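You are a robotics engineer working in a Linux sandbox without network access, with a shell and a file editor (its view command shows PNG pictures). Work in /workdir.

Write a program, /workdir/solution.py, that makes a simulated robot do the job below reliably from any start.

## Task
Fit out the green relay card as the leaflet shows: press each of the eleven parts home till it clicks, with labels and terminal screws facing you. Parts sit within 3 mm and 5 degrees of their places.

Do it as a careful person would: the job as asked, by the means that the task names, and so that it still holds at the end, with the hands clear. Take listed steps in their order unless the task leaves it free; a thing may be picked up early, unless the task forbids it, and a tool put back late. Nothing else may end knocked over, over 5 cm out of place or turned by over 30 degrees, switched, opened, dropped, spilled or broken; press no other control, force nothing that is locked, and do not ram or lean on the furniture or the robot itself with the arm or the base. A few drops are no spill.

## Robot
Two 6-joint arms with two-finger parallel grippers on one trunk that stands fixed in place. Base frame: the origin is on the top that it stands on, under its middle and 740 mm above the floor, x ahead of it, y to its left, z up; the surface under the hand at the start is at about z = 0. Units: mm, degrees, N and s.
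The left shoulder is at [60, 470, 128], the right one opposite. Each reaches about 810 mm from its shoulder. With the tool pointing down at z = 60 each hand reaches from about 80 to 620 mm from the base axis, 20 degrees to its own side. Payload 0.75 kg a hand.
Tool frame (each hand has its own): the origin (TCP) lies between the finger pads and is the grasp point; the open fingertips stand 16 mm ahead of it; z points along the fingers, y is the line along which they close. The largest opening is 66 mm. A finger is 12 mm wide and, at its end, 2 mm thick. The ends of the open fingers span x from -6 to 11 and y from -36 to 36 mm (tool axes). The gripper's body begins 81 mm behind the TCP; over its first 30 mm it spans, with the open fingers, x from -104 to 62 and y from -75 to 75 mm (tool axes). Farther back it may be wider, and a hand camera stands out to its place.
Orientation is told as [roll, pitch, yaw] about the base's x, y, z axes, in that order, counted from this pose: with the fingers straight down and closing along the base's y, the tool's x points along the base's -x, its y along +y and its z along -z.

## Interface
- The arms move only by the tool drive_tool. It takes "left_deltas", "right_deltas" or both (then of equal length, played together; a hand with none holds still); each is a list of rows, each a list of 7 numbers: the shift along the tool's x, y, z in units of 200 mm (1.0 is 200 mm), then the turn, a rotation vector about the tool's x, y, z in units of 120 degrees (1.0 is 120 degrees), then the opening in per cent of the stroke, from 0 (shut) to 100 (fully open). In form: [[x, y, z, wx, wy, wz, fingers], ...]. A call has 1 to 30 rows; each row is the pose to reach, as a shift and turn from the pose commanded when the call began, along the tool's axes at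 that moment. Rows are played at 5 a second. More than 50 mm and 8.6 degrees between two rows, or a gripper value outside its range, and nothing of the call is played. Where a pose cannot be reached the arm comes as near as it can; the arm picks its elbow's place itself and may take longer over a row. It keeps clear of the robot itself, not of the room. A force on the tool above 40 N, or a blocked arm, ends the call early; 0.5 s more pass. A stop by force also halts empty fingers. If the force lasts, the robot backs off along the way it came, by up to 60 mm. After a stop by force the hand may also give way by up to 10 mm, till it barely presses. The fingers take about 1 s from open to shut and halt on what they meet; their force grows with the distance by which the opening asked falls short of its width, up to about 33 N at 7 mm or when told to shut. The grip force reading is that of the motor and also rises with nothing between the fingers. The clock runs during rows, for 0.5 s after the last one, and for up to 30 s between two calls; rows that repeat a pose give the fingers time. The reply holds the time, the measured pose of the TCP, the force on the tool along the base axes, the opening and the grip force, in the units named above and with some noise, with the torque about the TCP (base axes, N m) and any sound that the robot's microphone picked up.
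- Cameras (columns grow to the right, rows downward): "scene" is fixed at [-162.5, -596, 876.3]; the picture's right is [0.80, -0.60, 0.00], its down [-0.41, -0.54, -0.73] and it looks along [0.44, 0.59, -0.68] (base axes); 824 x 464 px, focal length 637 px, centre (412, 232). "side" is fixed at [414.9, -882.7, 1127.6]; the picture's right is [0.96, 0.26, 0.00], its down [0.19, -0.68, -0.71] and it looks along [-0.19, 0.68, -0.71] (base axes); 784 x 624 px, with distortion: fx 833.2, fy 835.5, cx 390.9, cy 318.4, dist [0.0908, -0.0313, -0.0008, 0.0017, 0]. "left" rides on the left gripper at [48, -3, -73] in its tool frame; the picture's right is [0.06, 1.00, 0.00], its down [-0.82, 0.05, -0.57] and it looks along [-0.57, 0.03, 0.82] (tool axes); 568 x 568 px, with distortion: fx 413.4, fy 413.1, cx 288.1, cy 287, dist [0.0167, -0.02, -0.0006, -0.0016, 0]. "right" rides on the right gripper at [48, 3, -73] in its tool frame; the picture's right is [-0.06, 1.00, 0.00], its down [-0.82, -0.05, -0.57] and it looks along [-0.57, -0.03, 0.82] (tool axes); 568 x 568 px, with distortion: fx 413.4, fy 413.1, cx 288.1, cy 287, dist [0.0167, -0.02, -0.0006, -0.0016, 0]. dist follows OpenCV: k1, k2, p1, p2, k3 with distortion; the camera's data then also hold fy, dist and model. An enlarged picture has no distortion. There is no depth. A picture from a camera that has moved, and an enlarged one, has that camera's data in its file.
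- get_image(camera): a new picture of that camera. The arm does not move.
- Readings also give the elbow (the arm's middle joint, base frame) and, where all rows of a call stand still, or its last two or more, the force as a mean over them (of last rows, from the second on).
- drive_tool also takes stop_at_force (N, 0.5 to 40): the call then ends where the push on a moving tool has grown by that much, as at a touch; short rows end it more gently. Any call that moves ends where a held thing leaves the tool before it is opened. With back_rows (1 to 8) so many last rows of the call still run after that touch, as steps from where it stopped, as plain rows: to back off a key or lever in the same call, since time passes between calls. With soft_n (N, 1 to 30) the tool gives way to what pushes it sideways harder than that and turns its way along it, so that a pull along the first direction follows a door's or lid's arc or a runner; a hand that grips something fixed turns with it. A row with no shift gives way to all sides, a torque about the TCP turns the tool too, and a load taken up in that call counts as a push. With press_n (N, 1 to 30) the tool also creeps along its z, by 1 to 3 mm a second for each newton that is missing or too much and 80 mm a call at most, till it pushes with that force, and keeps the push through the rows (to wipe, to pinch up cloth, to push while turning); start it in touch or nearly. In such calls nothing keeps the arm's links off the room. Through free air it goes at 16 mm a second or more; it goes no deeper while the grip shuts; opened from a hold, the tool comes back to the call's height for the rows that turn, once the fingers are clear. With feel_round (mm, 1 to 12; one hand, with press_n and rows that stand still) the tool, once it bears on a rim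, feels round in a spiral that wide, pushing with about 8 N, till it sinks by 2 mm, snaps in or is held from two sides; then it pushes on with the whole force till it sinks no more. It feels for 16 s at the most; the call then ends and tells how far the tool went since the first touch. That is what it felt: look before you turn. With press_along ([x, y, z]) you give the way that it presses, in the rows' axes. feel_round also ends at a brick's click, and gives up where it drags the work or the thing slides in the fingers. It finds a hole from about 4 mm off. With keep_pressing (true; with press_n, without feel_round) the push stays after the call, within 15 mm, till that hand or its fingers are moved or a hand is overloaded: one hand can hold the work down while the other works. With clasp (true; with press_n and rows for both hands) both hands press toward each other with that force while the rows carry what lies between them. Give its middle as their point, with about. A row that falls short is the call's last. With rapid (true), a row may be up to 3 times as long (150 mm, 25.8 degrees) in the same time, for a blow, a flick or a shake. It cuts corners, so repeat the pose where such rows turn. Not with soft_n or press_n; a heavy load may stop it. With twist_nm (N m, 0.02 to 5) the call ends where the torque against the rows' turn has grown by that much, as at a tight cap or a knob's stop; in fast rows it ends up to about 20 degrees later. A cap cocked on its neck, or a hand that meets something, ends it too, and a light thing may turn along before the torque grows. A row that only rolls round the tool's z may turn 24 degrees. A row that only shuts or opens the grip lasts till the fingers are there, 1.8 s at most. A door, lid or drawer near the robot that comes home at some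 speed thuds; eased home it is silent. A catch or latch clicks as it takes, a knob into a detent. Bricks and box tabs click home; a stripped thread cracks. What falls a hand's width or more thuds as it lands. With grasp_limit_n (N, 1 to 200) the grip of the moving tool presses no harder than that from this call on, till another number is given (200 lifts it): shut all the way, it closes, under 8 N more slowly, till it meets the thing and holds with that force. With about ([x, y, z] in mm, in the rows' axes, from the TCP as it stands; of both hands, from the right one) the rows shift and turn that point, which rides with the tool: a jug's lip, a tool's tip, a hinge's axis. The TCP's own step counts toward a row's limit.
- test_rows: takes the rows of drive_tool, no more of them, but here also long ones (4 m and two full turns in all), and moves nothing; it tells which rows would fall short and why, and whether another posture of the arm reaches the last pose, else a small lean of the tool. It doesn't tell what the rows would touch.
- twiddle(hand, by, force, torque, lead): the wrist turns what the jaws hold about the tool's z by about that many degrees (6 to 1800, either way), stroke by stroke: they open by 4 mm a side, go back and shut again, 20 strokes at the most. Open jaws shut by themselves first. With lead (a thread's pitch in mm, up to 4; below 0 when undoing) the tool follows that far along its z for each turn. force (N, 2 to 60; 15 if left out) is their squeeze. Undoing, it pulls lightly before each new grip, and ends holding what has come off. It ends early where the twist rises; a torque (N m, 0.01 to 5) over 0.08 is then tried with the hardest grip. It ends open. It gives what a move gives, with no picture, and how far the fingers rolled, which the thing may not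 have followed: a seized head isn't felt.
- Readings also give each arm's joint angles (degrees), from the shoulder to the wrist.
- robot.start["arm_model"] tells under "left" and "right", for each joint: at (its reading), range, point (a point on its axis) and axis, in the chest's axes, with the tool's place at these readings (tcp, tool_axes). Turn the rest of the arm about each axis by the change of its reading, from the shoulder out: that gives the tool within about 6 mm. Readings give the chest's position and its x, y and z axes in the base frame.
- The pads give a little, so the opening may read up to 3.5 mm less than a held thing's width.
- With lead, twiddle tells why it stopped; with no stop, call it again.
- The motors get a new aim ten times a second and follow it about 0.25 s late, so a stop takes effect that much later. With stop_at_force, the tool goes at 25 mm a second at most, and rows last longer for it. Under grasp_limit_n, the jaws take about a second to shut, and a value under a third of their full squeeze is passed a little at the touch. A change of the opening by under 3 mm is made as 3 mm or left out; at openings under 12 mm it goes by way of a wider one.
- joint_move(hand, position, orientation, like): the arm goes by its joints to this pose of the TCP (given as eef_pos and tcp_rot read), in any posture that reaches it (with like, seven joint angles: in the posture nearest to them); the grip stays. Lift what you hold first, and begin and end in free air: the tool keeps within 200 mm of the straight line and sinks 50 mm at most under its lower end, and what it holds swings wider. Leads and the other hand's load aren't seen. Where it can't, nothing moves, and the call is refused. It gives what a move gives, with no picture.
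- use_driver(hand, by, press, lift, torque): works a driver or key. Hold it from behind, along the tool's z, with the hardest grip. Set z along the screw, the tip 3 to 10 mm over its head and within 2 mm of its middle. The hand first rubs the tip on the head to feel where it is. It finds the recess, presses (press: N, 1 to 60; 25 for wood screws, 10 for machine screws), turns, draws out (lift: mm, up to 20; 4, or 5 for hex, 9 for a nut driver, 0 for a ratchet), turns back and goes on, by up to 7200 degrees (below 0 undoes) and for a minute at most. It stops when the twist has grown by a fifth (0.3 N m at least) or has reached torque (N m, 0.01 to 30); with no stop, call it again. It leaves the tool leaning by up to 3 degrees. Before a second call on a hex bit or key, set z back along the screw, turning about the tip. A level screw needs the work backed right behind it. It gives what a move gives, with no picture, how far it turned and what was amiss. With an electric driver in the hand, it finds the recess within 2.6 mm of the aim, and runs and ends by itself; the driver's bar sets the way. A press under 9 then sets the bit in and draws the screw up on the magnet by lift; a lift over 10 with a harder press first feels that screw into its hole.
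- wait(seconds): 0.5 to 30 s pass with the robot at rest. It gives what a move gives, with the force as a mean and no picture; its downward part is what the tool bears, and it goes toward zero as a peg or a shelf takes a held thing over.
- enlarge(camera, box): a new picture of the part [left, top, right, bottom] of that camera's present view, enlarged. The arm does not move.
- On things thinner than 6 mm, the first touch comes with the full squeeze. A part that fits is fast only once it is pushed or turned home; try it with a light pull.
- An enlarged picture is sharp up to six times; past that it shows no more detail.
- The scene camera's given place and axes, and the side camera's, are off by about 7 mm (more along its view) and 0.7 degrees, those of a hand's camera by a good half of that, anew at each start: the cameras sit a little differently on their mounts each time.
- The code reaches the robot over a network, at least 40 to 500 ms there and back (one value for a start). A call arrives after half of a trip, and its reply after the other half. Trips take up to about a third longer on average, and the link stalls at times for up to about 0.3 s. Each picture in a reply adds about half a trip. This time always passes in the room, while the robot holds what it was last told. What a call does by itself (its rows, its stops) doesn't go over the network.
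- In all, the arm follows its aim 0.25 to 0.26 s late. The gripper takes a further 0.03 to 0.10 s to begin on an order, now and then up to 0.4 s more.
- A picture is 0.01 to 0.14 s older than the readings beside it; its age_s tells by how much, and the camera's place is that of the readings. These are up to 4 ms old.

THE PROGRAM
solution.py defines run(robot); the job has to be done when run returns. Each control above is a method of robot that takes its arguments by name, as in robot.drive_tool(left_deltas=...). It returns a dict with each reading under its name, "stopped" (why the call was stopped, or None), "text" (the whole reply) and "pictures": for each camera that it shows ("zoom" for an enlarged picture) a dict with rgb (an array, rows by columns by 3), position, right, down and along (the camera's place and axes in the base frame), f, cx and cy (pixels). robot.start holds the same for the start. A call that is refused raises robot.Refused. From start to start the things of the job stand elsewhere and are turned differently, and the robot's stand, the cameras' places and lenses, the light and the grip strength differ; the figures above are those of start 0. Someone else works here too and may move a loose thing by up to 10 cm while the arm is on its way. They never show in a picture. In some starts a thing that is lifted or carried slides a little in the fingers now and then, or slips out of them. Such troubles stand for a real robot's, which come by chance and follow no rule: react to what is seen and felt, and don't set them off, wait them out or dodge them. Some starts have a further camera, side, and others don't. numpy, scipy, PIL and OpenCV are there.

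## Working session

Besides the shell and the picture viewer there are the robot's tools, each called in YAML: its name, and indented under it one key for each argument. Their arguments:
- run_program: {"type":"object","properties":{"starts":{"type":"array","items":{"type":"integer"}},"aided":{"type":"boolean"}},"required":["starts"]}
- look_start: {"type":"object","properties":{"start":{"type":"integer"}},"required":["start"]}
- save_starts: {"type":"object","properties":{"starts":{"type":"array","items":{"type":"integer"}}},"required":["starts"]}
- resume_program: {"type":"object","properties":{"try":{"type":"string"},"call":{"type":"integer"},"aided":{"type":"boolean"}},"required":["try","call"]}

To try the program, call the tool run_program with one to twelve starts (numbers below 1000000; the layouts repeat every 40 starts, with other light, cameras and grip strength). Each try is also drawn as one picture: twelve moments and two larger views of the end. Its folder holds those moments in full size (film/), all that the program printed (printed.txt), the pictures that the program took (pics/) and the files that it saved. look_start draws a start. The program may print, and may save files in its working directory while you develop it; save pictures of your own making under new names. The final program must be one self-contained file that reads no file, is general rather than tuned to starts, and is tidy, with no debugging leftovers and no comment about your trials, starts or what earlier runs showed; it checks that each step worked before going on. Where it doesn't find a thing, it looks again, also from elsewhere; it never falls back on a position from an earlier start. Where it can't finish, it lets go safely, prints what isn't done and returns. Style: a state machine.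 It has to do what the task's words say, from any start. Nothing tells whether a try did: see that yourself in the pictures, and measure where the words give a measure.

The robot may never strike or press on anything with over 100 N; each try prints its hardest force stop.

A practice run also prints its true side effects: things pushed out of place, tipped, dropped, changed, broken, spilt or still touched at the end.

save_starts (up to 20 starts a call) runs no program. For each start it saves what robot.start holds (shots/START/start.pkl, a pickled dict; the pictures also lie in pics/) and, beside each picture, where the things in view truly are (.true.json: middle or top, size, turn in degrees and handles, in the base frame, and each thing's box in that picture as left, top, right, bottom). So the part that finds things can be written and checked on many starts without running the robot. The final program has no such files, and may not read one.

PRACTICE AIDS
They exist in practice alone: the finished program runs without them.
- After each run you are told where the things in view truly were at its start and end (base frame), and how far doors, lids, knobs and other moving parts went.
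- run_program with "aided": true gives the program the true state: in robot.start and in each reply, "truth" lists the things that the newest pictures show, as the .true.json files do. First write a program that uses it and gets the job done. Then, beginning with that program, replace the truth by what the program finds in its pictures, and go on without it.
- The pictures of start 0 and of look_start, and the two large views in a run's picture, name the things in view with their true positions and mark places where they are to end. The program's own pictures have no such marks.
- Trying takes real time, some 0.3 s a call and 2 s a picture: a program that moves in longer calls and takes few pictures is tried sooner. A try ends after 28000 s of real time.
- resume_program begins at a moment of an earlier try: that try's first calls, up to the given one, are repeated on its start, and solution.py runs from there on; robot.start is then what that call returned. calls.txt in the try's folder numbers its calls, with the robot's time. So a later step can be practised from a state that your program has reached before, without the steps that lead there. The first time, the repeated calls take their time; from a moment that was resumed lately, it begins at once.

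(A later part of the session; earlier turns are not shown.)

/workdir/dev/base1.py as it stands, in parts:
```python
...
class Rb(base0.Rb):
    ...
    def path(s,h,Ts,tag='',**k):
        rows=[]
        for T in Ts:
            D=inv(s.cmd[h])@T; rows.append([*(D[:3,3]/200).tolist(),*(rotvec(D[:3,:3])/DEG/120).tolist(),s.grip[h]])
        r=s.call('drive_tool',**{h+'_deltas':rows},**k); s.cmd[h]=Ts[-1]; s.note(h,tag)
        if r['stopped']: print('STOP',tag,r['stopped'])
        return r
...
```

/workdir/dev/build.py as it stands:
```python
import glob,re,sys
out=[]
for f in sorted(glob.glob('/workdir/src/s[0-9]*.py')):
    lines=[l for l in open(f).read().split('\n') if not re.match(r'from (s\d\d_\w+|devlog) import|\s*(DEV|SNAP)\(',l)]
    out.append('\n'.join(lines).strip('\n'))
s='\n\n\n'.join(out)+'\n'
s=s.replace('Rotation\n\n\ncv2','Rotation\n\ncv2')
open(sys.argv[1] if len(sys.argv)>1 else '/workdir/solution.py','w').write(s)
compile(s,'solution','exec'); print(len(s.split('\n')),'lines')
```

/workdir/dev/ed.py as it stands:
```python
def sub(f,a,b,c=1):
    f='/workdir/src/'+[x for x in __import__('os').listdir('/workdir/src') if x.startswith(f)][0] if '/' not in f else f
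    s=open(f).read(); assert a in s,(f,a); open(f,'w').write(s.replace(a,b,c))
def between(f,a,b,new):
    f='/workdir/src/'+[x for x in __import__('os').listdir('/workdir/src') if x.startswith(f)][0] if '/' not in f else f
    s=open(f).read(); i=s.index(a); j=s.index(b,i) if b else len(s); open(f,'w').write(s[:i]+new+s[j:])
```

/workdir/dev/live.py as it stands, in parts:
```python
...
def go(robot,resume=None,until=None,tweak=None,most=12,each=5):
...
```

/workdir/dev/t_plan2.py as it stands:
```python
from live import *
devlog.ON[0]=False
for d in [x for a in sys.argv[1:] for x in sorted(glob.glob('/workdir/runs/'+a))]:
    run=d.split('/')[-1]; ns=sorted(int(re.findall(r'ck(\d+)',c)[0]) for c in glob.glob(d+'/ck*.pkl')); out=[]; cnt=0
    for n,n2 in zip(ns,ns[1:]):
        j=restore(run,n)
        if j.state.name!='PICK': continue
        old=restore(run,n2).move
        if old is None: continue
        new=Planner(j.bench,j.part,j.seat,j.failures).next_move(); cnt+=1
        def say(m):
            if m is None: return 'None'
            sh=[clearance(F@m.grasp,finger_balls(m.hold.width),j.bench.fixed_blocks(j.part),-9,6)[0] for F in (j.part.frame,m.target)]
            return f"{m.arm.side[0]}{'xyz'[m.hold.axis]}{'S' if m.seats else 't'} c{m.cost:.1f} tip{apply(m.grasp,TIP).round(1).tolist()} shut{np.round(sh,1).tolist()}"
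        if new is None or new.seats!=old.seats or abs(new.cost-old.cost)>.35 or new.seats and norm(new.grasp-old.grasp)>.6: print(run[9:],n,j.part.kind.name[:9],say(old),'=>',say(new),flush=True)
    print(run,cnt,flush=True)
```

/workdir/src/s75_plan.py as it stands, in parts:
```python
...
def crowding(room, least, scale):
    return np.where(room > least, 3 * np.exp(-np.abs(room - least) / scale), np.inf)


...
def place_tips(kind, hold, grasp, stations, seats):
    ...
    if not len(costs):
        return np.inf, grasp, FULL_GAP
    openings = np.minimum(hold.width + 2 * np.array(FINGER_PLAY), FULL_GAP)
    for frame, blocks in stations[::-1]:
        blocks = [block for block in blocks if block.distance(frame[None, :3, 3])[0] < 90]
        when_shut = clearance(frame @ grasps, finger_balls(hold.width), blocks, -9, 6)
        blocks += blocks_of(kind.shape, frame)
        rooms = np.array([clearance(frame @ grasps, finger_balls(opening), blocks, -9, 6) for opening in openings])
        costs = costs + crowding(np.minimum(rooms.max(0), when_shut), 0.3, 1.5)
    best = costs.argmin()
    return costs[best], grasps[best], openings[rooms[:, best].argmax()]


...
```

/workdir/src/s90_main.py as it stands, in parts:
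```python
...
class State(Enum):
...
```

```bash
cd /workdir/dev; sed -i 's/norm(new.grasp-old.grasp)>.6/np.abs(new.grasp-old.grasp).max()>.6/' t_plan2.py
export OMP_NUM_THREADS=1; timeout 560 python t_plan2.py '056*' '052*431' '046*' > o0.txt 2>&1 & timeout 560 python t_plan2.py '050*' > o1.txt 2>&1; wait; cat o0.txt o1.txt | cut -c1-170
```

```text
494 126 red fuse lyS c3.6 tip[-0.8, 0.0, 13.5] shut[6.0, 3.6] => lyS c3.7 tip[-0.8, 0.0, 14.3] shut[6.0, 4.4]
494 159 beige fus ryS c3.9 tip[-2.4, 0.0, 8.6] shut[3.1, -1.4] => ryS c4.7 tip[-0.8, 0.0, 13.5] shut[4.3, 3.3]
056_start494 4
511 107 red fuse ryS c4.4 tip[-2.4, 0.0, 9.4] shut[6.0, -0.5] => ryS c4.8 tip[-1.6, 0.0, 13.5] shut[3.2, 3.6]
511 186 beige fus ryS c3.6 tip[-0.8, 0.0, 13.5] shut[6.0, 3.6] => ryS c3.8 tip[-0.8, 0.0, 14.3] shut[6.0, 4.4]
056_start511 4
516 136 red fuse lyS c3.9 tip[-0.8, 0.0, 13.5] shut[6.0, 3.6] => lyS c4.1 tip[-0.8, 0.0, 14.3] shut[6.0, 4.4]
516 192 beige fus ryS c3.8 tip[-0.8, 0.0, 13.5] shut[6.0, 3.6] => ryS c3.9 tip[-0.8, 0.0, 14.3] shut[6.0, 4.4]
056_start516 5
534 131 red fuse lyS c3.6 tip[-0.8, 0.0, 13.5] shut[6.0, 3.6] => lyS c3.8 tip[-0.8, 0.0, 14.3] shut[6.0, 4.4]
534 164 beige fus ryS c3.9 tip[-2.4, 0.0, 8.6] shut[2.9, -1.4] => ryS c4.7 tip[-0.8, 0.0, 13.5] shut[4.4, 3.3]
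534 271 beige fus lyt c3.9 tip[0.0, 0.0, 11.8] shut[6.0, 6.0] => lyt c4.6 tip[0.0, 0.0, 11.8] shut[6.0, 6.0]
534 314 beige fus lyS c3.6 tip[-0.8, 0.0, 13.5] shut[6.0, 1.9] => lyS c4.3 tip[-0.8, 0.0, 14.3] shut[6.0, 2.5]
056_start534 7
431 110 red fuse ryS c5.0 tip[-2.4, 0.0, 8.6] shut[6.0, -1.4] => ryt c4.3 tip[0.0, 0.0, 11.8] shut[6.0, 6.0]
052_start431 2
443 135 red fuse ryS c4.0 tip[-0.8, 0.0, 13.5] shut[6.0, 3.6] => ryS c4.1 tip[-0.8, 0.0, 14.3] shut[6.0, 4.4]
443 192 beige fus ryS c3.7 tip[-0.8, 0.0, 13.5] shut[6.0, 3.6] => ryS c3.9 tip[-0.8, 0.0, 14.3] shut[6.0, 4.4]
443 228 fuse cove ryS c0.8 tip[0.0, 0.0, 18.0] shut[6.0, 5.5] => ryS c0.8 tip[0.0, 0.0, 20.1] shut[6.0, 6.0]
443 372 grey term rxS c1.7 tip[0.0, 2.4, 16.2] shut[6.0, 1.2] => ryS c1.9 tip[0.0, 0.0, 20.0] shut[6.0, 4.8]
443 426 green ter lxS c1.0 tip[0.0, 2.4, 17.5] shut[6.0, 2.9] => lxS c1.1 tip[0.0, 2.4, 20.0] shut[6.0, 5.8]
443 457 orange te ryS c1.2 tip[0.0, 0.0, 18.7] shut[6.0, 2.7] => ryS c1.4 tip[0.0, 0.0, 20.0] shut[6.0, 4.0]
046_start443 14
446 132 red fuse ryS c4.0 tip[-0.8, 0.0, 13.5] shut[6.0, 3.6] => ryS c4.2 tip[-0.8, 0.0, 14.3] shut[6.0, 4.4]
446 186 beige fus ryS c3.7 tip[-0.8, 0.0, 13.5] shut[6.0, 3.6] => ryS c3.8 tip[-0.8, 0.0, 14.3] shut[6.0, 4.4]
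446 226 fuse cove ryS c0.8 tip[0.0, 0.0, 18.0] shut[6.0, 5.5] => ryS c0.8 tip[0.0, 0.0, 20.1] shut[6.0, 6.0]
446 369 grey term ryS c0.4 tip[0.0, 0.0, 18.7] shut[6.0, 4.4] => ryS c0.5 tip[0.0, 0.0, 20.0] shut[6.0, 5.7]
446 419 green ter lxS c4.9 tip[0.0, 2.4, 16.2] shut[6.0, 0.1] => lxt c3.0 tip[0.0, 0.0, 16.2] shut[6.0, 6.0]
446 449 orange te ryS c1.3 tip[0.0, 0.0, 18.7] shut[6.0, 2.7] => ryS c1.5 tip[0.0, 0.0, 20.0] shut[6.0, 4.0]
046_start446 14
450 110 red fuse ryS c4.1 tip[-0.8, 0.0, 13.5] shut[6.0, 3.6] => ryS c4.3 tip[-0.8, 0.0, 14.3] shut[6.0, 4.4]
450 164 beige fus ryS c3.7 tip[-0.8, 0.0, 13.5] shut[6.0, 3.6] => ryS c3.9 tip[-0.8, 0.0, 14.3] shut[6.0, 4.4]
450 368 grey term ryS c0.5 tip[0.0, 0.0, 18.7] shut[6.0, 4.0] => ryS c0.6 tip[0.0, 0.0, 20.0] shut[6.0, 5.7]
450 460 green ter lxS c3.4 tip[0.0, 2.4, 16.2] shut[6.0, 0.2] => lxS c3.7 tip[0.0, 1.2, 20.0] shut[6.0, 4.0]
450 487 orange te lyS c0.5 tip[0.0, 0.0, 18.7] shut[6.0, 4.4] => lyS c0.5 tip[0.0, 0.0, 20.0] shut[6.0, 5.7]
046_start450 16
452 132 red fuse lyS c3.6 tip[-0.8, 0.0, 13.5] shut[6.0, 3.3] => lyS c3.9 tip[-0.8, 0.0, 14.3] shut[6.0, 4.4]
452 218 red fuse lyS c3.6 tip[-0.8, 0.0, 13.5] shut[6.0, 3.6] => lyS c3.8 tip[-0.8, 0.0, 14.3] shut[6.0, 4.4]
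452 272 beige fus ryS c3.7 tip[-0.8, 0.0, 13.5] shut[6.0, 3.6] => ryS c3.9 tip[-0.8, 0.0, 14.3] shut[6.0, 4.4]
452 449 grey term lxS c0.7 tip[0.0, 2.4, 17.5] shut[6.0, 3.7] => lxS c0.8 tip[0.0, 2.4, 20.0] shut[6.0, 6.0]
452 501 green ter lxS c1.0 tip[0.0, 2.4, 17.5] shut[6.0, 2.9] => lxS c1.1 tip[0.0, 2.4, 20.0] shut[6.0, 5.3]
452 529 orange te lyS c0.5 tip[0.0, 0.0, 18.7] shut[6.0, 4.4] => lyS c0.5 tip[0.0, 0.0, 20.0] shut[6.0, 5.7]
046_start452 18
453 153 red fuse ryS c3.9 tip[-0.8, 0.0, 13.5] shut[6.0, 3.6] => ryS c4.1 tip[-0.8, 0.0, 14.3] shut[6.0, 4.4]
453 210 beige fus ryS c3.8 tip[-0.8, 0.0, 13.5] shut[6.0, 3.6] => ryS c3.9 tip[-0.8, 0.0, 14.3] shut[6.0, 4.4]
453 246 fuse cove lyS c0.8 tip[0.0, 0.0, 18.0] shut[6.0, 5.5] => lyS c0.8 tip[0.0, 0.0, 20.1] shut[6.0, 6.0]
453 386 grey term ryS c0.4 tip[0.0, 0.0, 18.7] shut[6.0, 4.4] => ryS c0.5 tip[0.0, 0.0, 20.0] shut[6.0, 5.7]
453 427 grey term rxS c4.2 tip[0.0, 2.4, 16.2] shut[6.0, 0.1] => rxS c4.6 tip[0.0, 1.2, 21.3] shut[6.0, 4.9]
453 472 grey term rxS c1.0 tip[0.0, 2.4, 18.7] shut[6.0, 3.7] => rxS c1.1 tip[0.0, 2.4, 20.0] shut[6.0, 5.3]
453 499 green ter ryS c1.3 tip[0.0, 0.0, 18.7] shut[6.0, 2.3] => rxS c1.5 tip[0.0, 2.4, 18.7] shut[6.0, 6.0]
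453 528 orange te ryS c1.1 tip[0.0, 0.0, 18.7] shut[6.0, 2.7] => ryS c1.3 tip[0.0, 0.0, 20.0] shut[6.0, 4.0]
046_start453 18
464 145 red fuse lyS c3.7 tip[-0.8, 0.0, 13.5] shut[6.0, 3.6] => lyS c3.9 tip[-0.8, 0.0, 14.3] shut[6.0, 4.4]
464 177 beige fus lyt c4.0 tip[0.0, 0.0, 12.7] shut[5.9, 6.0] => lyt c4.7 tip[0.0, 0.0, 12.7] shut[5.9, 6.0]
464 199 beige fus lyS c3.7 tip[-0.8, 0.0, 13.5] shut[6.0, 1.1] => lyS c4.5 tip[-0.8, 0.0, 14.3] shut[6.0, 2.5]
464 236 fuse cove ryS c0.8 tip[0.0, 0.0, 18.0] shut[6.0, 5.5] => ryS c0.8 tip[0.0, 0.0, 20.1] shut[6.0, 6.0]
464 380 grey term lxS c0.6 tip[0.0, 2.4, 17.5] shut[6.0, 3.3] => lxS c0.7 tip[0.0, 2.4, 20.0] shut[6.0, 5.8]
464 431 green ter lxS c3.0 tip[0.0, 2.4, 16.2] shut[6.0, 4.7] => lxS c3.0 tip[0.0, 2.4, 17.5] shut[6.0, 5.9]
464 463 orange te ryS c1.3 tip[0.0, 0.0, 18.7] shut[6.0, 2.7] => ryS c1.5 tip[0.0, 0.0, 20.0] shut[6.0, 4.0]
046_start464 14
467 136 red fuse lyS c3.7 tip[-0.8, 0.0, 13.5] shut[6.0, 3.3] => lyS c3.9 tip[-0.8, 0.0, 14.3] shut[6.0, 4.4]
467 189 beige fus ryS c3.6 tip[-0.8, 0.0, 13.5] shut[6.0, 3.6] => ryS c3.8 tip[-0.8, 0.0, 14.3] shut[6.0, 4.4]
467 222 fuse cove ryS c0.7 tip[0.0, 0.0, 18.0] shut[6.0, 5.5] => ryS c0.7 tip[0.0, 0.0, 20.1] shut[6.0, 6.0]
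467 360 grey term lxS c1.0 tip[0.0, 2.4, 18.7] shut[6.0, 3.3] => lxS c1.1 tip[0.0, 1.2, 20.0] shut[6.0, 4.9]
467 414 green ter lxS c3.2 tip[0.0, 2.4, 16.2] shut[6.0, 0.2] => lxS c3.5 tip[0.0, 1.2, 20.0] shut[6.0, 4.0]
046_start467 14
472 126 red fuse ryS c3.9 tip[-0.8, 0.0, 13.5] shut[6.0, 3.6] => ryS c4.0 tip[-0.8, 0.0, 14.3] shut[6.0, 4.4]
472 179 beige fus ryS c3.8 tip[-0.8, 0.0, 13.5] shut[6.0, 3.6] => ryS c3.9 tip[-0.8, 0.0, 14.3] shut[6.0, 4.4]
472 211 fuse cove ryS c0.8 tip[0.0, 0.0, 18.0] shut[6.0, 5.5] => ryS c0.8 tip[0.0, 0.0, 20.1] shut[6.0, 6.0]
472 347 grey term ryS c0.6 tip[0.0, 0.0, 18.7] shut[6.0, 3.6] => ryS c0.7 tip[0.0, 0.0, 20.0] shut[6.0, 4.8]
472 398 green ter lxS c3.9 tip[0.0, 2.4, 16.2] shut[6.0, 0.2] => lxS c4.2 tip[0.0, 1.2, 20.0] shut[6.0, 4.0]
472 427 orange te ryS c1.3 tip[0.0, 0.0, 18.7] shut[6.0, 2.7] => ryS c1.5 tip[0.0, 0.0, 20.0] shut[6.0, 4.0]
046_start472 14
422 133 red fuse lyS c3.7 tip[-0.8, 0.0, 13.5] shut[6.0, 3.6] => lyS c3.8 tip[-0.8, 0.0, 14.3] shut[6.0, 4.4]
422 207 beige fus lyS c4.0 tip[-0.8, 0.0, 13.5] shut[6.0, 3.6] => lyS c4.1 tip[-0.8, 0.0, 14.3] shut[6.0, 4.4]
422 236 fuse cove ryS c0.8 tip[0.0, 0.0, 18.0] shut[6.0, 5.5] => ryS c0.8 tip[0.0, 0.0, 20.1] shut[6.0, 6.0]
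422 401 grey term rxS c4.3 tip[0.0, 2.4, 16.2] shut[6.0, 0.1] => rxS c4.7 tip[0.0, 1.2, 21.3] shut[6.0, 4.9]
422 473 green ter lxS c1.0 tip[0.0, 2.4, 18.7] shut[6.0, 3.7] => lxS c1.1 tip[0.0, 2.4, 20.0] shut[6.0, 4.9]
422 505 orange te ryS c1.2 tip[0.0, 0.0, 18.7] shut[6.0, 2.7] => ryS c1.4 tip[0.0, 0.0, 20.0] shut[6.0, 4.0]
050_start422 17
423 131 red fuse ryS c3.9 tip[-0.8, 0.0, 13.5] shut[6.0, 3.6] => ryS c4.1 tip[-0.8, 0.0, 14.3] shut[6.0, 4.4]
423 164 beige fus ryS c3.8 tip[-0.8, 0.0, 13.5] shut[6.0, 3.6] => ryS c4.0 tip[-0.8, 0.0, 14.3] shut[6.0, 4.4]
423 336 grey term ryS c0.4 tip[0.0, 0.0, 18.7] shut[6.0, 4.4] => ryS c0.5 tip[0.0, 0.0, 20.0] shut[6.0, 5.7]
423 386 green ter lxS c4.2 tip[0.0, 2.4, 16.2] shut[6.0, 0.1] => lxS c4.6 tip[0.0, 1.2, 21.3] shut[6.0, 4.9]
423 412 orange te lxS c0.7 tip[0.0, 2.4, 17.5] shut[6.0, 3.7] => lxS c0.7 tip[0.0, 2.4, 20.0] shut[6.0, 6.0]
050_start423 13
425 179 red fuse lyS c3.7 tip[-0.8, 0.0, 13.5] shut[6.0, 3.6] => lyS c3.8 tip[-0.8, 0.0, 14.3] shut[6.0, 4.4]
425 237 beige fus ryS c3.7 tip[-0.8, 0.0, 13.5] shut[6.0, 3.6] => ryS c3.8 tip[-0.8, 0.0, 14.3] shut[6.0, 4.4]
425 273 fuse cove ryS c1.9 tip[0.0, 0.0, 18.0] shut[6.0, 4.7] => ryS c2.0 tip[0.0, 0.0, 20.1] shut[6.0, 6.0]
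425 414 grey term lyS c1.0 tip[0.0, 0.0, 18.7] shut[6.0, 3.2] => lyS c1.2 tip[0.0, 0.0, 20.0] shut[6.0, 4.4]
425 463 green ter lxS c4.3 tip[0.0, 2.4, 16.2] shut[6.0, 0.1] => lxS c4.7 tip[0.0, 1.2, 21.3] shut[6.0, 4.9]
425 490 orange te lyS c0.6 tip[0.0, 0.0, 18.7] shut[6.0, 4.0] => lyS c0.7 tip[0.0, 0.0, 20.0] shut[6.0, 5.3]
050_start425 14
426 106 red fuse ryS c4.2 tip[-0.8, 0.0, 13.5] shut[6.0, 3.6] => ryS c4.4 tip[-0.8, 0.0, 14.3] shut[6.0, 4.4]
426 138 beige fus ryS c3.7 tip[-0.8, 0.0, 13.5] shut[6.0, 3.6] => ryS c3.9 tip[-0.8, 0.0, 14.3] shut[6.0, 4.4]
426 317 grey term rxS c0.6 tip[0.0, 2.4, 17.5] shut[6.0, 3.3] => rxS c0.7 tip[0.0, 2.4, 20.0] shut[6.0, 5.8]
426 345 green ter lxS c1.9 tip[0.0, 2.4, 20.0] shut[2.9, 3.8] => lxS c2.3 tip[0.0, 2.4, 21.3] shut[3.7, 5.0]
426 375 orange te ryS c1.2 tip[0.0, 0.0, 18.7] shut[6.0, 2.7] => ryS c1.4 tip[0.0, 0.0, 20.0] shut[6.0, 4.0]
050_start426 11
428 106 red fuse ryS c4.0 tip[-0.8, 0.0, 13.5] shut[6.0, 3.6] => ryS c4.2 tip[-0.8, 0.0, 14.3] shut[6.0, 4.4]
428 158 beige fus ryS c3.6 tip[-0.8, 0.0, 13.5] shut[6.0, 3.6] => ryS c3.7 tip[-0.8, 0.0, 14.3] shut[6.0, 4.4]
428 347 grey term lyS c0.6 tip[0.0, 0.0, 18.7] shut[6.0, 4.0] => lyS c0.6 tip[0.0, 0.0, 20.0] shut[6.0, 5.3]
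428 398 green ter lxS c1.0 tip[0.0, 2.4, 17.5] shut[6.0, 2.9] => lxS c1.1 tip[0.0, 2.4, 20.0] shut[6.0, 5.8]
050_start428 14
429 132 red fuse lyS c3.9 tip[-0.8, 0.0, 13.5] shut[6.0, 3.6] => lyS c4.1 tip[-0.8, 0.0, 14.3] shut[6.0, 4.4]
429 189 beige fus ryS c3.8 tip[-0.8, 0.0, 13.5] shut[6.0, 3.6] => ryS c3.9 tip[-0.8, 0.0, 14.3] shut[6.0, 4.4]
429 364 grey term ryS c0.4 tip[0.0, 0.0, 18.7] shut[6.0, 4.4] => ryS c0.5 tip[0.0, 0.0, 20.0] shut[6.0, 5.7]
429 415 green ter lxS c4.2 tip[0.0, 2.4, 16.2] shut[6.0, 0.1] => lxS c4.5 tip[0.0, 1.2, 21.3] shut[6.0, 4.9]
429 445 orange te ryS c1.1 tip[0.0, 0.0, 18.7] shut[6.0, 2.7] => ryS c1.3 tip[0.0, 0.0, 20.0] shut[6.0, 4.0]
050_start429 14
455 110 red fuse ryS c4.0 tip[-0.8, 0.0, 13.5] shut[6.0, 3.6] => ryS c4.1 tip[-0.8, 0.0, 14.3] shut[6.0, 4.4]
455 163 beige fus ryS c3.8 tip[-0.8, 0.0, 13.5] shut[6.0, 3.6] => ryS c4.0 tip[-0.8, 0.0, 14.3] shut[6.0, 4.4]
455 199 fuse cove ryS c0.8 tip[0.0, 0.0, 18.0] shut[6.0, 5.5] => ryS c0.8 tip[0.0, 0.0, 20.1] shut[6.0, 6.0]
455 370 grey term ryS c0.4 tip[0.0, 0.0, 18.7] shut[6.0, 4.4] => ryS c0.5 tip[0.0, 0.0, 20.0] shut[6.0, 5.7]
455 421 green ter lxS c3.5 tip[0.0, 2.4, 16.2] shut[6.0, 0.2] => lxS c3.7 tip[0.0, 1.2, 20.0] shut[6.0, 4.0]
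455 454 orange te lyS c0.7 tip[0.0, 0.0, 18.7] shut[6.0, 3.6] => lyS c0.8 tip[0.0, 0.0, 20.0] shut[6.0, 4.8]
050_start455 14
458 133 red fuse ryS c4.1 tip[-0.8, 0.0, 13.5] shut[6.0, 3.6] => ryS c4.2 tip[-0.8, 0.0, 14.3] shut[6.0, 4.4]
458 186 beige fus ryS c3.7 tip[-0.8, 0.0, 13.5] shut[6.0, 3.6] => ryS c3.9 tip[-0.8, 0.0, 14.3] shut[6.0, 4.4]
458 363 grey term lyS c0.4 tip[0.0, 0.0, 18.7] shut[6.0, 4.4] => lyS c0.5 tip[0.0, 0.0, 20.0] shut[6.0, 5.7]
458 412 green ter lxS c3.6 tip[0.0, 2.4, 16.2] shut[6.0, 0.2] => lxS c3.9 tip[0.0, 1.2, 20.0] shut[6.0, 4.0]
458 440 orange te lyS c0.7 tip[0.0, 0.0, 18.7] shut[6.0, 4.4] => lyS c0.7 tip[0.0, 0.0, 20.0] shut[6.0, 5.7]
050_start458 14
```

```bash
cd /workdir/dev; cat > _e.py <<'E'
from ed import *
sub('s75',"crowding(np.minimum(rooms.max(0), when_shut), 0.3, 1.5)","np.maximum(crowding(rooms.max(0), 0.3, 1.5), crowding(when_shut, 0.2, 0.7))")
E
python _e.py
export OMP_NUM_THREADS=1; timeout 560 python t_plan2.py '056*' '052*431' '046*' > o0.txt 2>&1 & timeout 560 python t_plan2.py '050*' > o1.txt 2>&1; wait; cat o0.txt o1.txt | grep "=>" | sed 's/, / /g; s/tip//g; s/shut//g' | cut -c1-150
```

```text
494 159 beige fus ryS c3.9 [-2.4 0.0 8.6] [3.1 -1.4] => ryS c4.3 [-0.8 0.0 13.5] [4.3 3.3]
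511 107 red fuse ryS c4.4 [-2.4 0.0 9.4] [6.0 -0.5] => ryS c4.4 [-2.4 0.0 11.8] [4.7 1.9]
534 164 beige fus ryS c3.9 [-2.4 0.0 8.6] [2.9 -1.4] => ryS c4.3 [-0.8 0.0 13.5] [4.4 3.3]
534 314 beige fus lyS c3.6 [-0.8 0.0 13.5] [6.0 1.9] => lyS c3.7 [-0.8 0.0 14.3] [6.0 2.5]
431 110 red fuse ryS c5.0 [-2.4 0.0 8.6] [6.0 -1.4] => ryt c4.1 [0.0 0.0 11.8] [6.0 6.0]
443 372 grey term rxS c1.7 [0.0 2.4 16.2] [6.0 1.2] => rxS c1.7 [0.0 2.4 18.7] [6.0 2.6]
446 419 green ter lxS c4.9 [0.0 2.4 16.2] [6.0 0.1] => lxS c5.0 [0.0 2.4 18.7] [6.0 2.2]
450 460 green ter lxS c3.4 [0.0 2.4 16.2] [6.0 0.2] => lxS c3.5 [0.0 1.2 18.7] [6.0 3.0]
453 427 grey term rxS c4.2 [0.0 2.4 16.2] [6.0 0.1] => rxS c4.3 [0.0 2.4 18.7] [6.0 2.2]
464 199 beige fus lyS c3.7 [-0.8 0.0 13.5] [6.0 1.1] => lyS c3.9 [-0.8 0.0 14.3] [6.0 2.5]
467 414 green ter lxS c3.2 [0.0 2.4 16.2] [6.0 0.2] => lxS c3.3 [0.0 1.2 18.7] [6.0 3.0]
472 398 green ter lxS c3.9 [0.0 2.4 16.2] [6.0 0.2] => lxS c4.0 [0.0 1.2 18.7] [6.0 3.0]
422 401 grey term rxS c4.3 [0.0 2.4 16.2] [6.0 0.1] => rxS c4.4 [0.0 2.4 18.7] [6.0 2.2]
423 386 green ter lxS c4.2 [0.0 2.4 16.2] [6.0 0.1] => lxS c4.3 [0.0 2.4 18.7] [6.0 2.2]
425 463 green ter lxS c4.3 [0.0 2.4 16.2] [6.0 0.1] => lxS c4.4 [0.0 2.4 18.7] [6.0 2.2]
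429 415 green ter lxS c4.2 [0.0 2.4 16.2] [6.0 0.1] => lxS c4.3 [0.0 2.4 18.7] [6.0 2.2]
455 421 green ter lxS c3.5 [0.0 2.4 16.2] [6.0 0.2] => lxS c3.5 [0.0 1.2 18.7] [6.0 3.0]
458 412 green ter lxS c3.6 [0.0 2.4 16.2] [6.0 0.2] => lxS c3.6 [0.0 1.2 18.7] [6.0 3.0]
```

```bash
cd /workdir; ls runs/056_start534/ck{183,227,255}.pkl; grep -E "^(183|227|255) " runs/056_start534/calls.txt; cat > solution.py <<'E'
import sys; sys.path.insert(0,'/workdir/dev')
import live
def run(robot):
    T={int(l.split()[0]):float(l.split()[1]) for l in open('/workdir/runs/056_start534/calls.txt')}
    n=min((183,227,255),key=lambda k:abs(T[k]-robot.start['time_s']))
    def tweak(j): j.failed=live.State.PUT_ASIDE if n==255 else None
    live.go(robot,('056_start534',n),until=lambda j: j.part and j.part.kind.name=='fuse cover',tweak=tweak)
E
```

```text
runs/056_start534/ck183.pkl
runs/056_start534/ck227.pkl
runs/056_start534/ck255.pkl
183 361.6 s drive_tool
227 458.7 s drive_tool
255 513.9 s drive_tool
```

resume_program:
  try: "056_start534"
  call: 183

```text
start 534: the program ran to its end; ended at 438 s after 39 calls; force stops 0; side effects: none; picture: runs/057_start534/film.png
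truly, at the start (base frame, mm): plug-in relay middle [398.0, 81.0, 21.0], turned -149.0 degrees; plug-in relay middle [341.0, 345.0, 21.0], turned 80.0 degrees; plug-in relay middle [402.0, 278.0, 21.0], turned -74.0 degrees; timer module middle [210.0, 272.0, 24.0], turned -141.0 degrees; processor module middle [221.0, 446.0, 11.0], turned -13.0 degrees; orange terminal block middle [409.0, 157.0, 12.0], turned -119.0 degrees; green terminal block middle [455.0, -139.0, 8.0], turned -37.0 degrees; grey terminal block middle [144.0, -154.0, 12.0], turned -109.0 degrees; red fuse middle [308.0, 289.0, 3.0], turned -66.0 degrees; beige fuse middle [117.0, -72.0, 3.0], turned -44.0 degrees; fuse cover middle [110.0, 30.0, 16.0], turned 137.0 degrees; leaflet middle [541.0, -510.0, 133.0], turned -90.0 degrees; clogged element middle [390.0, -390.0, 18.0], turned 90.0 degrees; scrap tray middle [280.0, -315.0, 15.0], turned -90.0 degrees; leaflet middle [548.0, 163.0, 133.0], turned -91.0 degrees; parts holder middle [310.0, -85.0, 7.0], turned -90.0 degrees
truly, at the end (base frame, mm): plug-in relay middle [398.0, 81.0, 21.0], turned -149.0 degrees; plug-in relay middle [341.0, 345.0, 21.0], turned 80.0 degrees; plug-in relay middle [402.0, 278.0, 21.0], turned -74.0 degrees; timer module middle [210.0, 272.0, 24.0], turned -141.0 degrees; processor module middle [252.0, 65.0, 27.0], turned -90.0 degrees; orange terminal block middle [409.0, 157.0, 12.0], turned -119.0 degrees; green terminal block middle [455.0, -139.0, 8.0], turned -37.0 degrees; grey terminal block middle [144.0, -154.0, 12.0], turned -109.0 degrees; red fuse middle [252.0, 195.0, 31.0], turned -90.0 degrees; beige fuse middle [252.0, 169.0, 31.0], turned 91.0 degrees; fuse cover middle [110.0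, 30.0, 16.0], turned 137.0 degrees; clogged element middle [390.0, -390.0, 18.0], turned 90.0 degrees; parts holder middle [310.0, -85.0, 7.0], turned -90.0 degrees; scrap tray middle [280.0, -315.0, 15.0], turned -90.0 degrees; leaflet middle [548.0, 163.0, 133.0], turned -91.0 degrees; leaflet middle [541.0, -510.0, 133.0], turned -90.0 degrees
```

resume_program:
  try: "056_start534"
  call: 227

```text
start 534: the program ran to its end; ended at 537 s after 43 calls; force stops 0; side effects: none; picture: runs/058_start534/film.png
truly, at the start (base frame, mm): plug-in relay middle [398.0, 81.0, 21.0], turned -149.0 degrees; plug-in relay middle [341.0, 345.0, 21.0], turned 80.0 degrees; plug-in relay middle [402.0, 278.0, 21.0], turned -74.0 degrees; timer module middle [210.0, 272.0, 24.0], turned -141.0 degrees; processor module middle [221.0, 446.0, 11.0], turned -13.0 degrees; orange terminal block middle [409.0, 157.0, 12.0], turned -119.0 degrees; green terminal block middle [455.0, -139.0, 8.0], turned -37.0 degrees; grey terminal block middle [144.0, -154.0, 12.0], turned -109.0 degrees; red fuse middle [308.0, 289.0, 3.0], turned -66.0 degrees; beige fuse middle [117.0, -72.0, 3.0], turned -44.0 degrees; fuse cover middle [110.0, 30.0, 16.0], turned 137.0 degrees; leaflet middle [541.0, -510.0, 133.0], turned -90.0 degrees; clogged element middle [390.0, -390.0, 18.0], turned 90.0 degrees; scrap tray middle [280.0, -315.0, 15.0], turned -90.0 degrees; leaflet middle [548.0, 163.0, 133.0], turned -91.0 degrees; parts holder middle [310.0, -85.0, 7.0], turned -90.0 degrees
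truly, at the end (base frame, mm): plug-in relay middle [398.0, 81.0, 21.0], turned -149.0 degrees; plug-in relay middle [341.0, 345.0, 21.0], turned 80.0 degrees; plug-in relay middle [402.0, 278.0, 21.0], turned -74.0 degrees; timer module middle [210.0, 272.0, 24.0], turned -141.0 degrees; processor module middle [252.0, 65.0, 27.0], turned -90.0 degrees; orange terminal block middle [409.0, 157.0, 12.0], turned -119.0 degrees; green terminal block middle [455.0, -139.0, 8.0], turned -37.0 degrees; grey terminal block middle [144.0, -154.0, 12.0], turned -109.0 degrees; red fuse middle [252.0, 195.0, 31.0], turned -90.0 degrees; beige fuse middle [252.0, 169.0, 31.0], turned -90.0 degrees; fuse cover middle [58.0, 101.0, 16.0], turned 141.0 degrees; clogged element middle [390.0, -390.0, 18.0], turned 90.0 degrees; parts holder middle [310.0, -85.0, 7.0], turned -90.0 degrees; scrap tray middle [280.0, -315.0, 15.0], turned -90.0 degrees; leaflet middle [548.0, 163.0, 133.0], turned -91.0 degrees; leaflet middle [541.0, -510.0, 133.0], turned -90.0 degrees
beige fuse: it has slid too far in the fingers
```

resume_program:
  try: "056_start534"
  call: 255

```text
start 534: the program ran to its end; ended at 656 s after 77 calls; force stops 0; side effects: none; picture: runs/059_start534/film.png
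truly, at the start (base frame, mm): plug-in relay middle [398.0, 81.0, 21.0], turned -149.0 degrees; plug-in relay middle [341.0, 345.0, 21.0], turned 80.0 degrees; plug-in relay middle [402.0, 278.0, 21.0], turned -74.0 degrees; timer module middle [210.0, 272.0, 24.0], turned -141.0 degrees; processor module middle [221.0, 446.0, 11.0], turned -13.0 degrees; orange terminal block middle [409.0, 157.0, 12.0], turned -119.0 degrees; green terminal block middle [455.0, -139.0, 8.0], turned -37.0 degrees; grey terminal block middle [144.0, -154.0, 12.0], turned -109.0 degrees; red fuse middle [308.0, 289.0, 3.0], turned -66.0 degrees; beige fuse middle [117.0, -72.0, 3.0], turned -44.0 degrees; fuse cover middle [110.0, 30.0, 16.0], turned 137.0 degrees; leaflet middle [541.0, -510.0, 133.0], turned -90.0 degrees; clogged element middle [390.0, -390.0, 18.0], turned 90.0 degrees; scrap tray middle [280.0, -315.0, 15.0], turned -90.0 degrees; leaflet middle [548.0, 163.0, 133.0], turned -91.0 degrees; parts holder middle [310.0, -85.0, 7.0], turned -90.0 degrees
truly, at the end (base frame, mm): plug-in relay middle [398.0, 81.0, 21.0], turned -149.0 degrees; plug-in relay middle [341.0, 345.0, 21.0], turned 80.0 degrees; plug-in relay middle [402.0, 278.0, 21.0], turned -74.0 degrees; timer module middle [210.0, 272.0, 24.0], turned -141.0 degrees; processor module middle [252.0, 65.0, 27.0], turned -90.0 degrees; orange terminal block middle [409.0, 157.0, 12.0], turned -119.0 degrees; green terminal block middle [455.0, -139.0, 8.0], turned -37.0 degrees; grey terminal block middle [144.0, -154.0, 12.0], turned -109.0 degrees; red fuse middle [252.0, 195.0, 31.0], turned -90.0 degrees; beige fuse middle [252.0, 169.0, 31.0], turned 90.0 degrees; fuse cover middle [110.0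, 30.0, 16.0], turned 137.0 degrees; clogged element middle [390.0, -390.0, 18.0], turned 90.0 degrees; parts holder middle [310.0, -85.0, 7.0], turned -90.0 degrees; scrap tray middle [280.0, -315.0, 15.0], turned -90.0 degrees; leaflet middle [541.0, -510.0, 133.0], turned -90.0 degrees; leaflet middle [548.0, 163.0, 133.0], turned -91.0 degrees
beige fuse: the fingers did not get hold of it
beige fuse: the fingers have no room to take it
beige fuse: the hand was stopped on its way: stopped in row 14 (left hand): the held thing left the tool; the commanded pose is now the measured one
```

```bash
cd /workdir; cp dev/cand_053.py solution.py; for d in runs/05[789]*; do echo "== $d"; grep -E "in hand|pressed|TROUBLE|inspect|move |SOUND|PRESS_AGAIN|PUT_ASIDE|LET_DOWN|seat|set down|spotted|Error" $d/log.txt | grep -v "snap [0-9]" | sed -E 's/^ *[0-9]+ //' | cut -c1-125; done
```

```text
== runs/057_start534
#195 pressed False [0.4 0.3 1.5 | 0.0 -0.1 0.5]
#200 seat 0.76 [0.1 -0.0 2.6 | 0.2 0.7 0.6]
#204 inspect beige fuse [0.77 0.74 0.70 0.50] [263.8 170.0 34.6 | -57.0 -55.8 74.8] moved=[4.4 1.27]
#208 inspect beige fuse [0.96 0.54 0.53 0.53] [252.5 170.7 23.7 | 0.7 0.6 -88.7] moved=[4.5 1.27]
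#208 == PRESS_AGAIN beige fuse
#217   SOUND heard: snap
#222 seat 0.99 [-0.2 -0.1 -0.0 | -0.0 -0.3 0.4]
== runs/058_start534
#231 in hand 0.91 slip=[12.2 0.1 -2.1 | -0.4 44.4 0.1] gap=17.70
#231 TROUBLE it has slid too far in the fingers
#231 == PUT_ASIDE beige fuse
#235 set down [1.40 0.79 1.00] force=[-1.10 -5.8 2.4]
#242 inspect beige fuse [0.92 0.66 0.57 0.55] [115.9 125.6 -1.2 | 0.6 0.5 -97.9] moved=[1.30 0.02]
#242 move left 0.96 True [0.0 3.5 29.2 | 127.3 -127.3 0.0] 18.60 [252.6 170.8 21.3 | -0.0 -0.0 -89.5]
#258 in hand 0.87 slip=[0.0 0.1 0.1 | -0.4 -0.7 0.3] gap=3.80
#265   SOUND heard: snap
#265 pressed True [0.1 0.3 -0.9 | -0.0 0.1 0.1]
#270 seat 0.52 [-0.0 -0.1 0.5 | 0.6 0.1 0.4]
== runs/059_start534
#255 == LET_DOWN beige fuse
#265 spotted beige fuse 0.77 [272.0 147.9 14.9 | 119.4 8.0 -121.2]
#269 inspect beige fuse [0.92 0.67 0.47 0.42] [270.5 147.9 15.5 | 119.5 10.9 -120.8] moved=[1.59 0.03]
#269 move left 9.87 False [-18.1 4.6 9.7 | -69.3 69.3 -69.3] 24.30 [98.3 146.6 1.8 | 122.9 3.3 -128.4]
#278 TROUBLE the fingers did not get hold of it
#282 inspect beige fuse [0.68 0.39 0.33 0.33] [271.8 154.0 14.0 | -1.2 88.1 0.9] moved=[22.0 3.0]
#282 TROUBLE the fingers have no room to take it
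#286 inspect beige fuse [0.93 0.71 0.61 0.33] [295.6 156.0 17.3 | 126.5 -0.6 -126.9] moved=[5.7 3.1]
#286 move left 5.25 False [-17.3 0.0 15.3 | 0.0 90.0 0.0] 23.60 [84.6 184.6 1.8 | 48.0 77.7 -50.2]
#298 TROUBLE the hand was stopped on its way: stopped in row 14 (left hand): the held thing left the tool; the commanded pose
#306 spotted beige fuse 0.81 [46.2 224.2 9.3 | -63.5 77.4 -79.4]
#310 inspect beige fuse [0.87 0.64 0.50 0.49] [46.6 224.3 8.6 | -64.3 76.5 -76.9] moved=[1.03 0.04]
#310 move left 4.15 True [0.0 -12.7 23.5 | -100.8 -100.8 -41.8] 18.60 [252.6 170.8 21.3 | -0.0 -0.0 -89.5]
#323 in hand 0.67 slip=[-0.7 -0.0 -0.4 | -0.1 -0.2 0.1] gap=3.80
#327   SOUND heard: snap
#327 pressed True [-0.1 0.1 -1.1 | -0.2 0.1 -0.1]
#332 seat 0.52 [0.1 0.1 -0.2 | 0.3 0.2 0.1]
```

```bash
cd /workdir; python dev/build.py; python dev/unused.py | head -12; awk 'length>120' solution.py; cp solution.py dev/cand_060.py
```

```text
2680 lines
never read: [('run', 2676), ('choose', 2534), ('make_room', 2578), ('press', 2601), ('release', 2621), ('verify', 2627), ('press_again', 2634), ('recover', 2639), ('put_aside', 2653), ('let_down', 2659), ('finish', 2663)]
dups []
default never overridden __init__ rounding
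default never overridden __init__ drawn
default never overridden __init__ lines
default never overridden __init__ balance
long Counter()
[]
```

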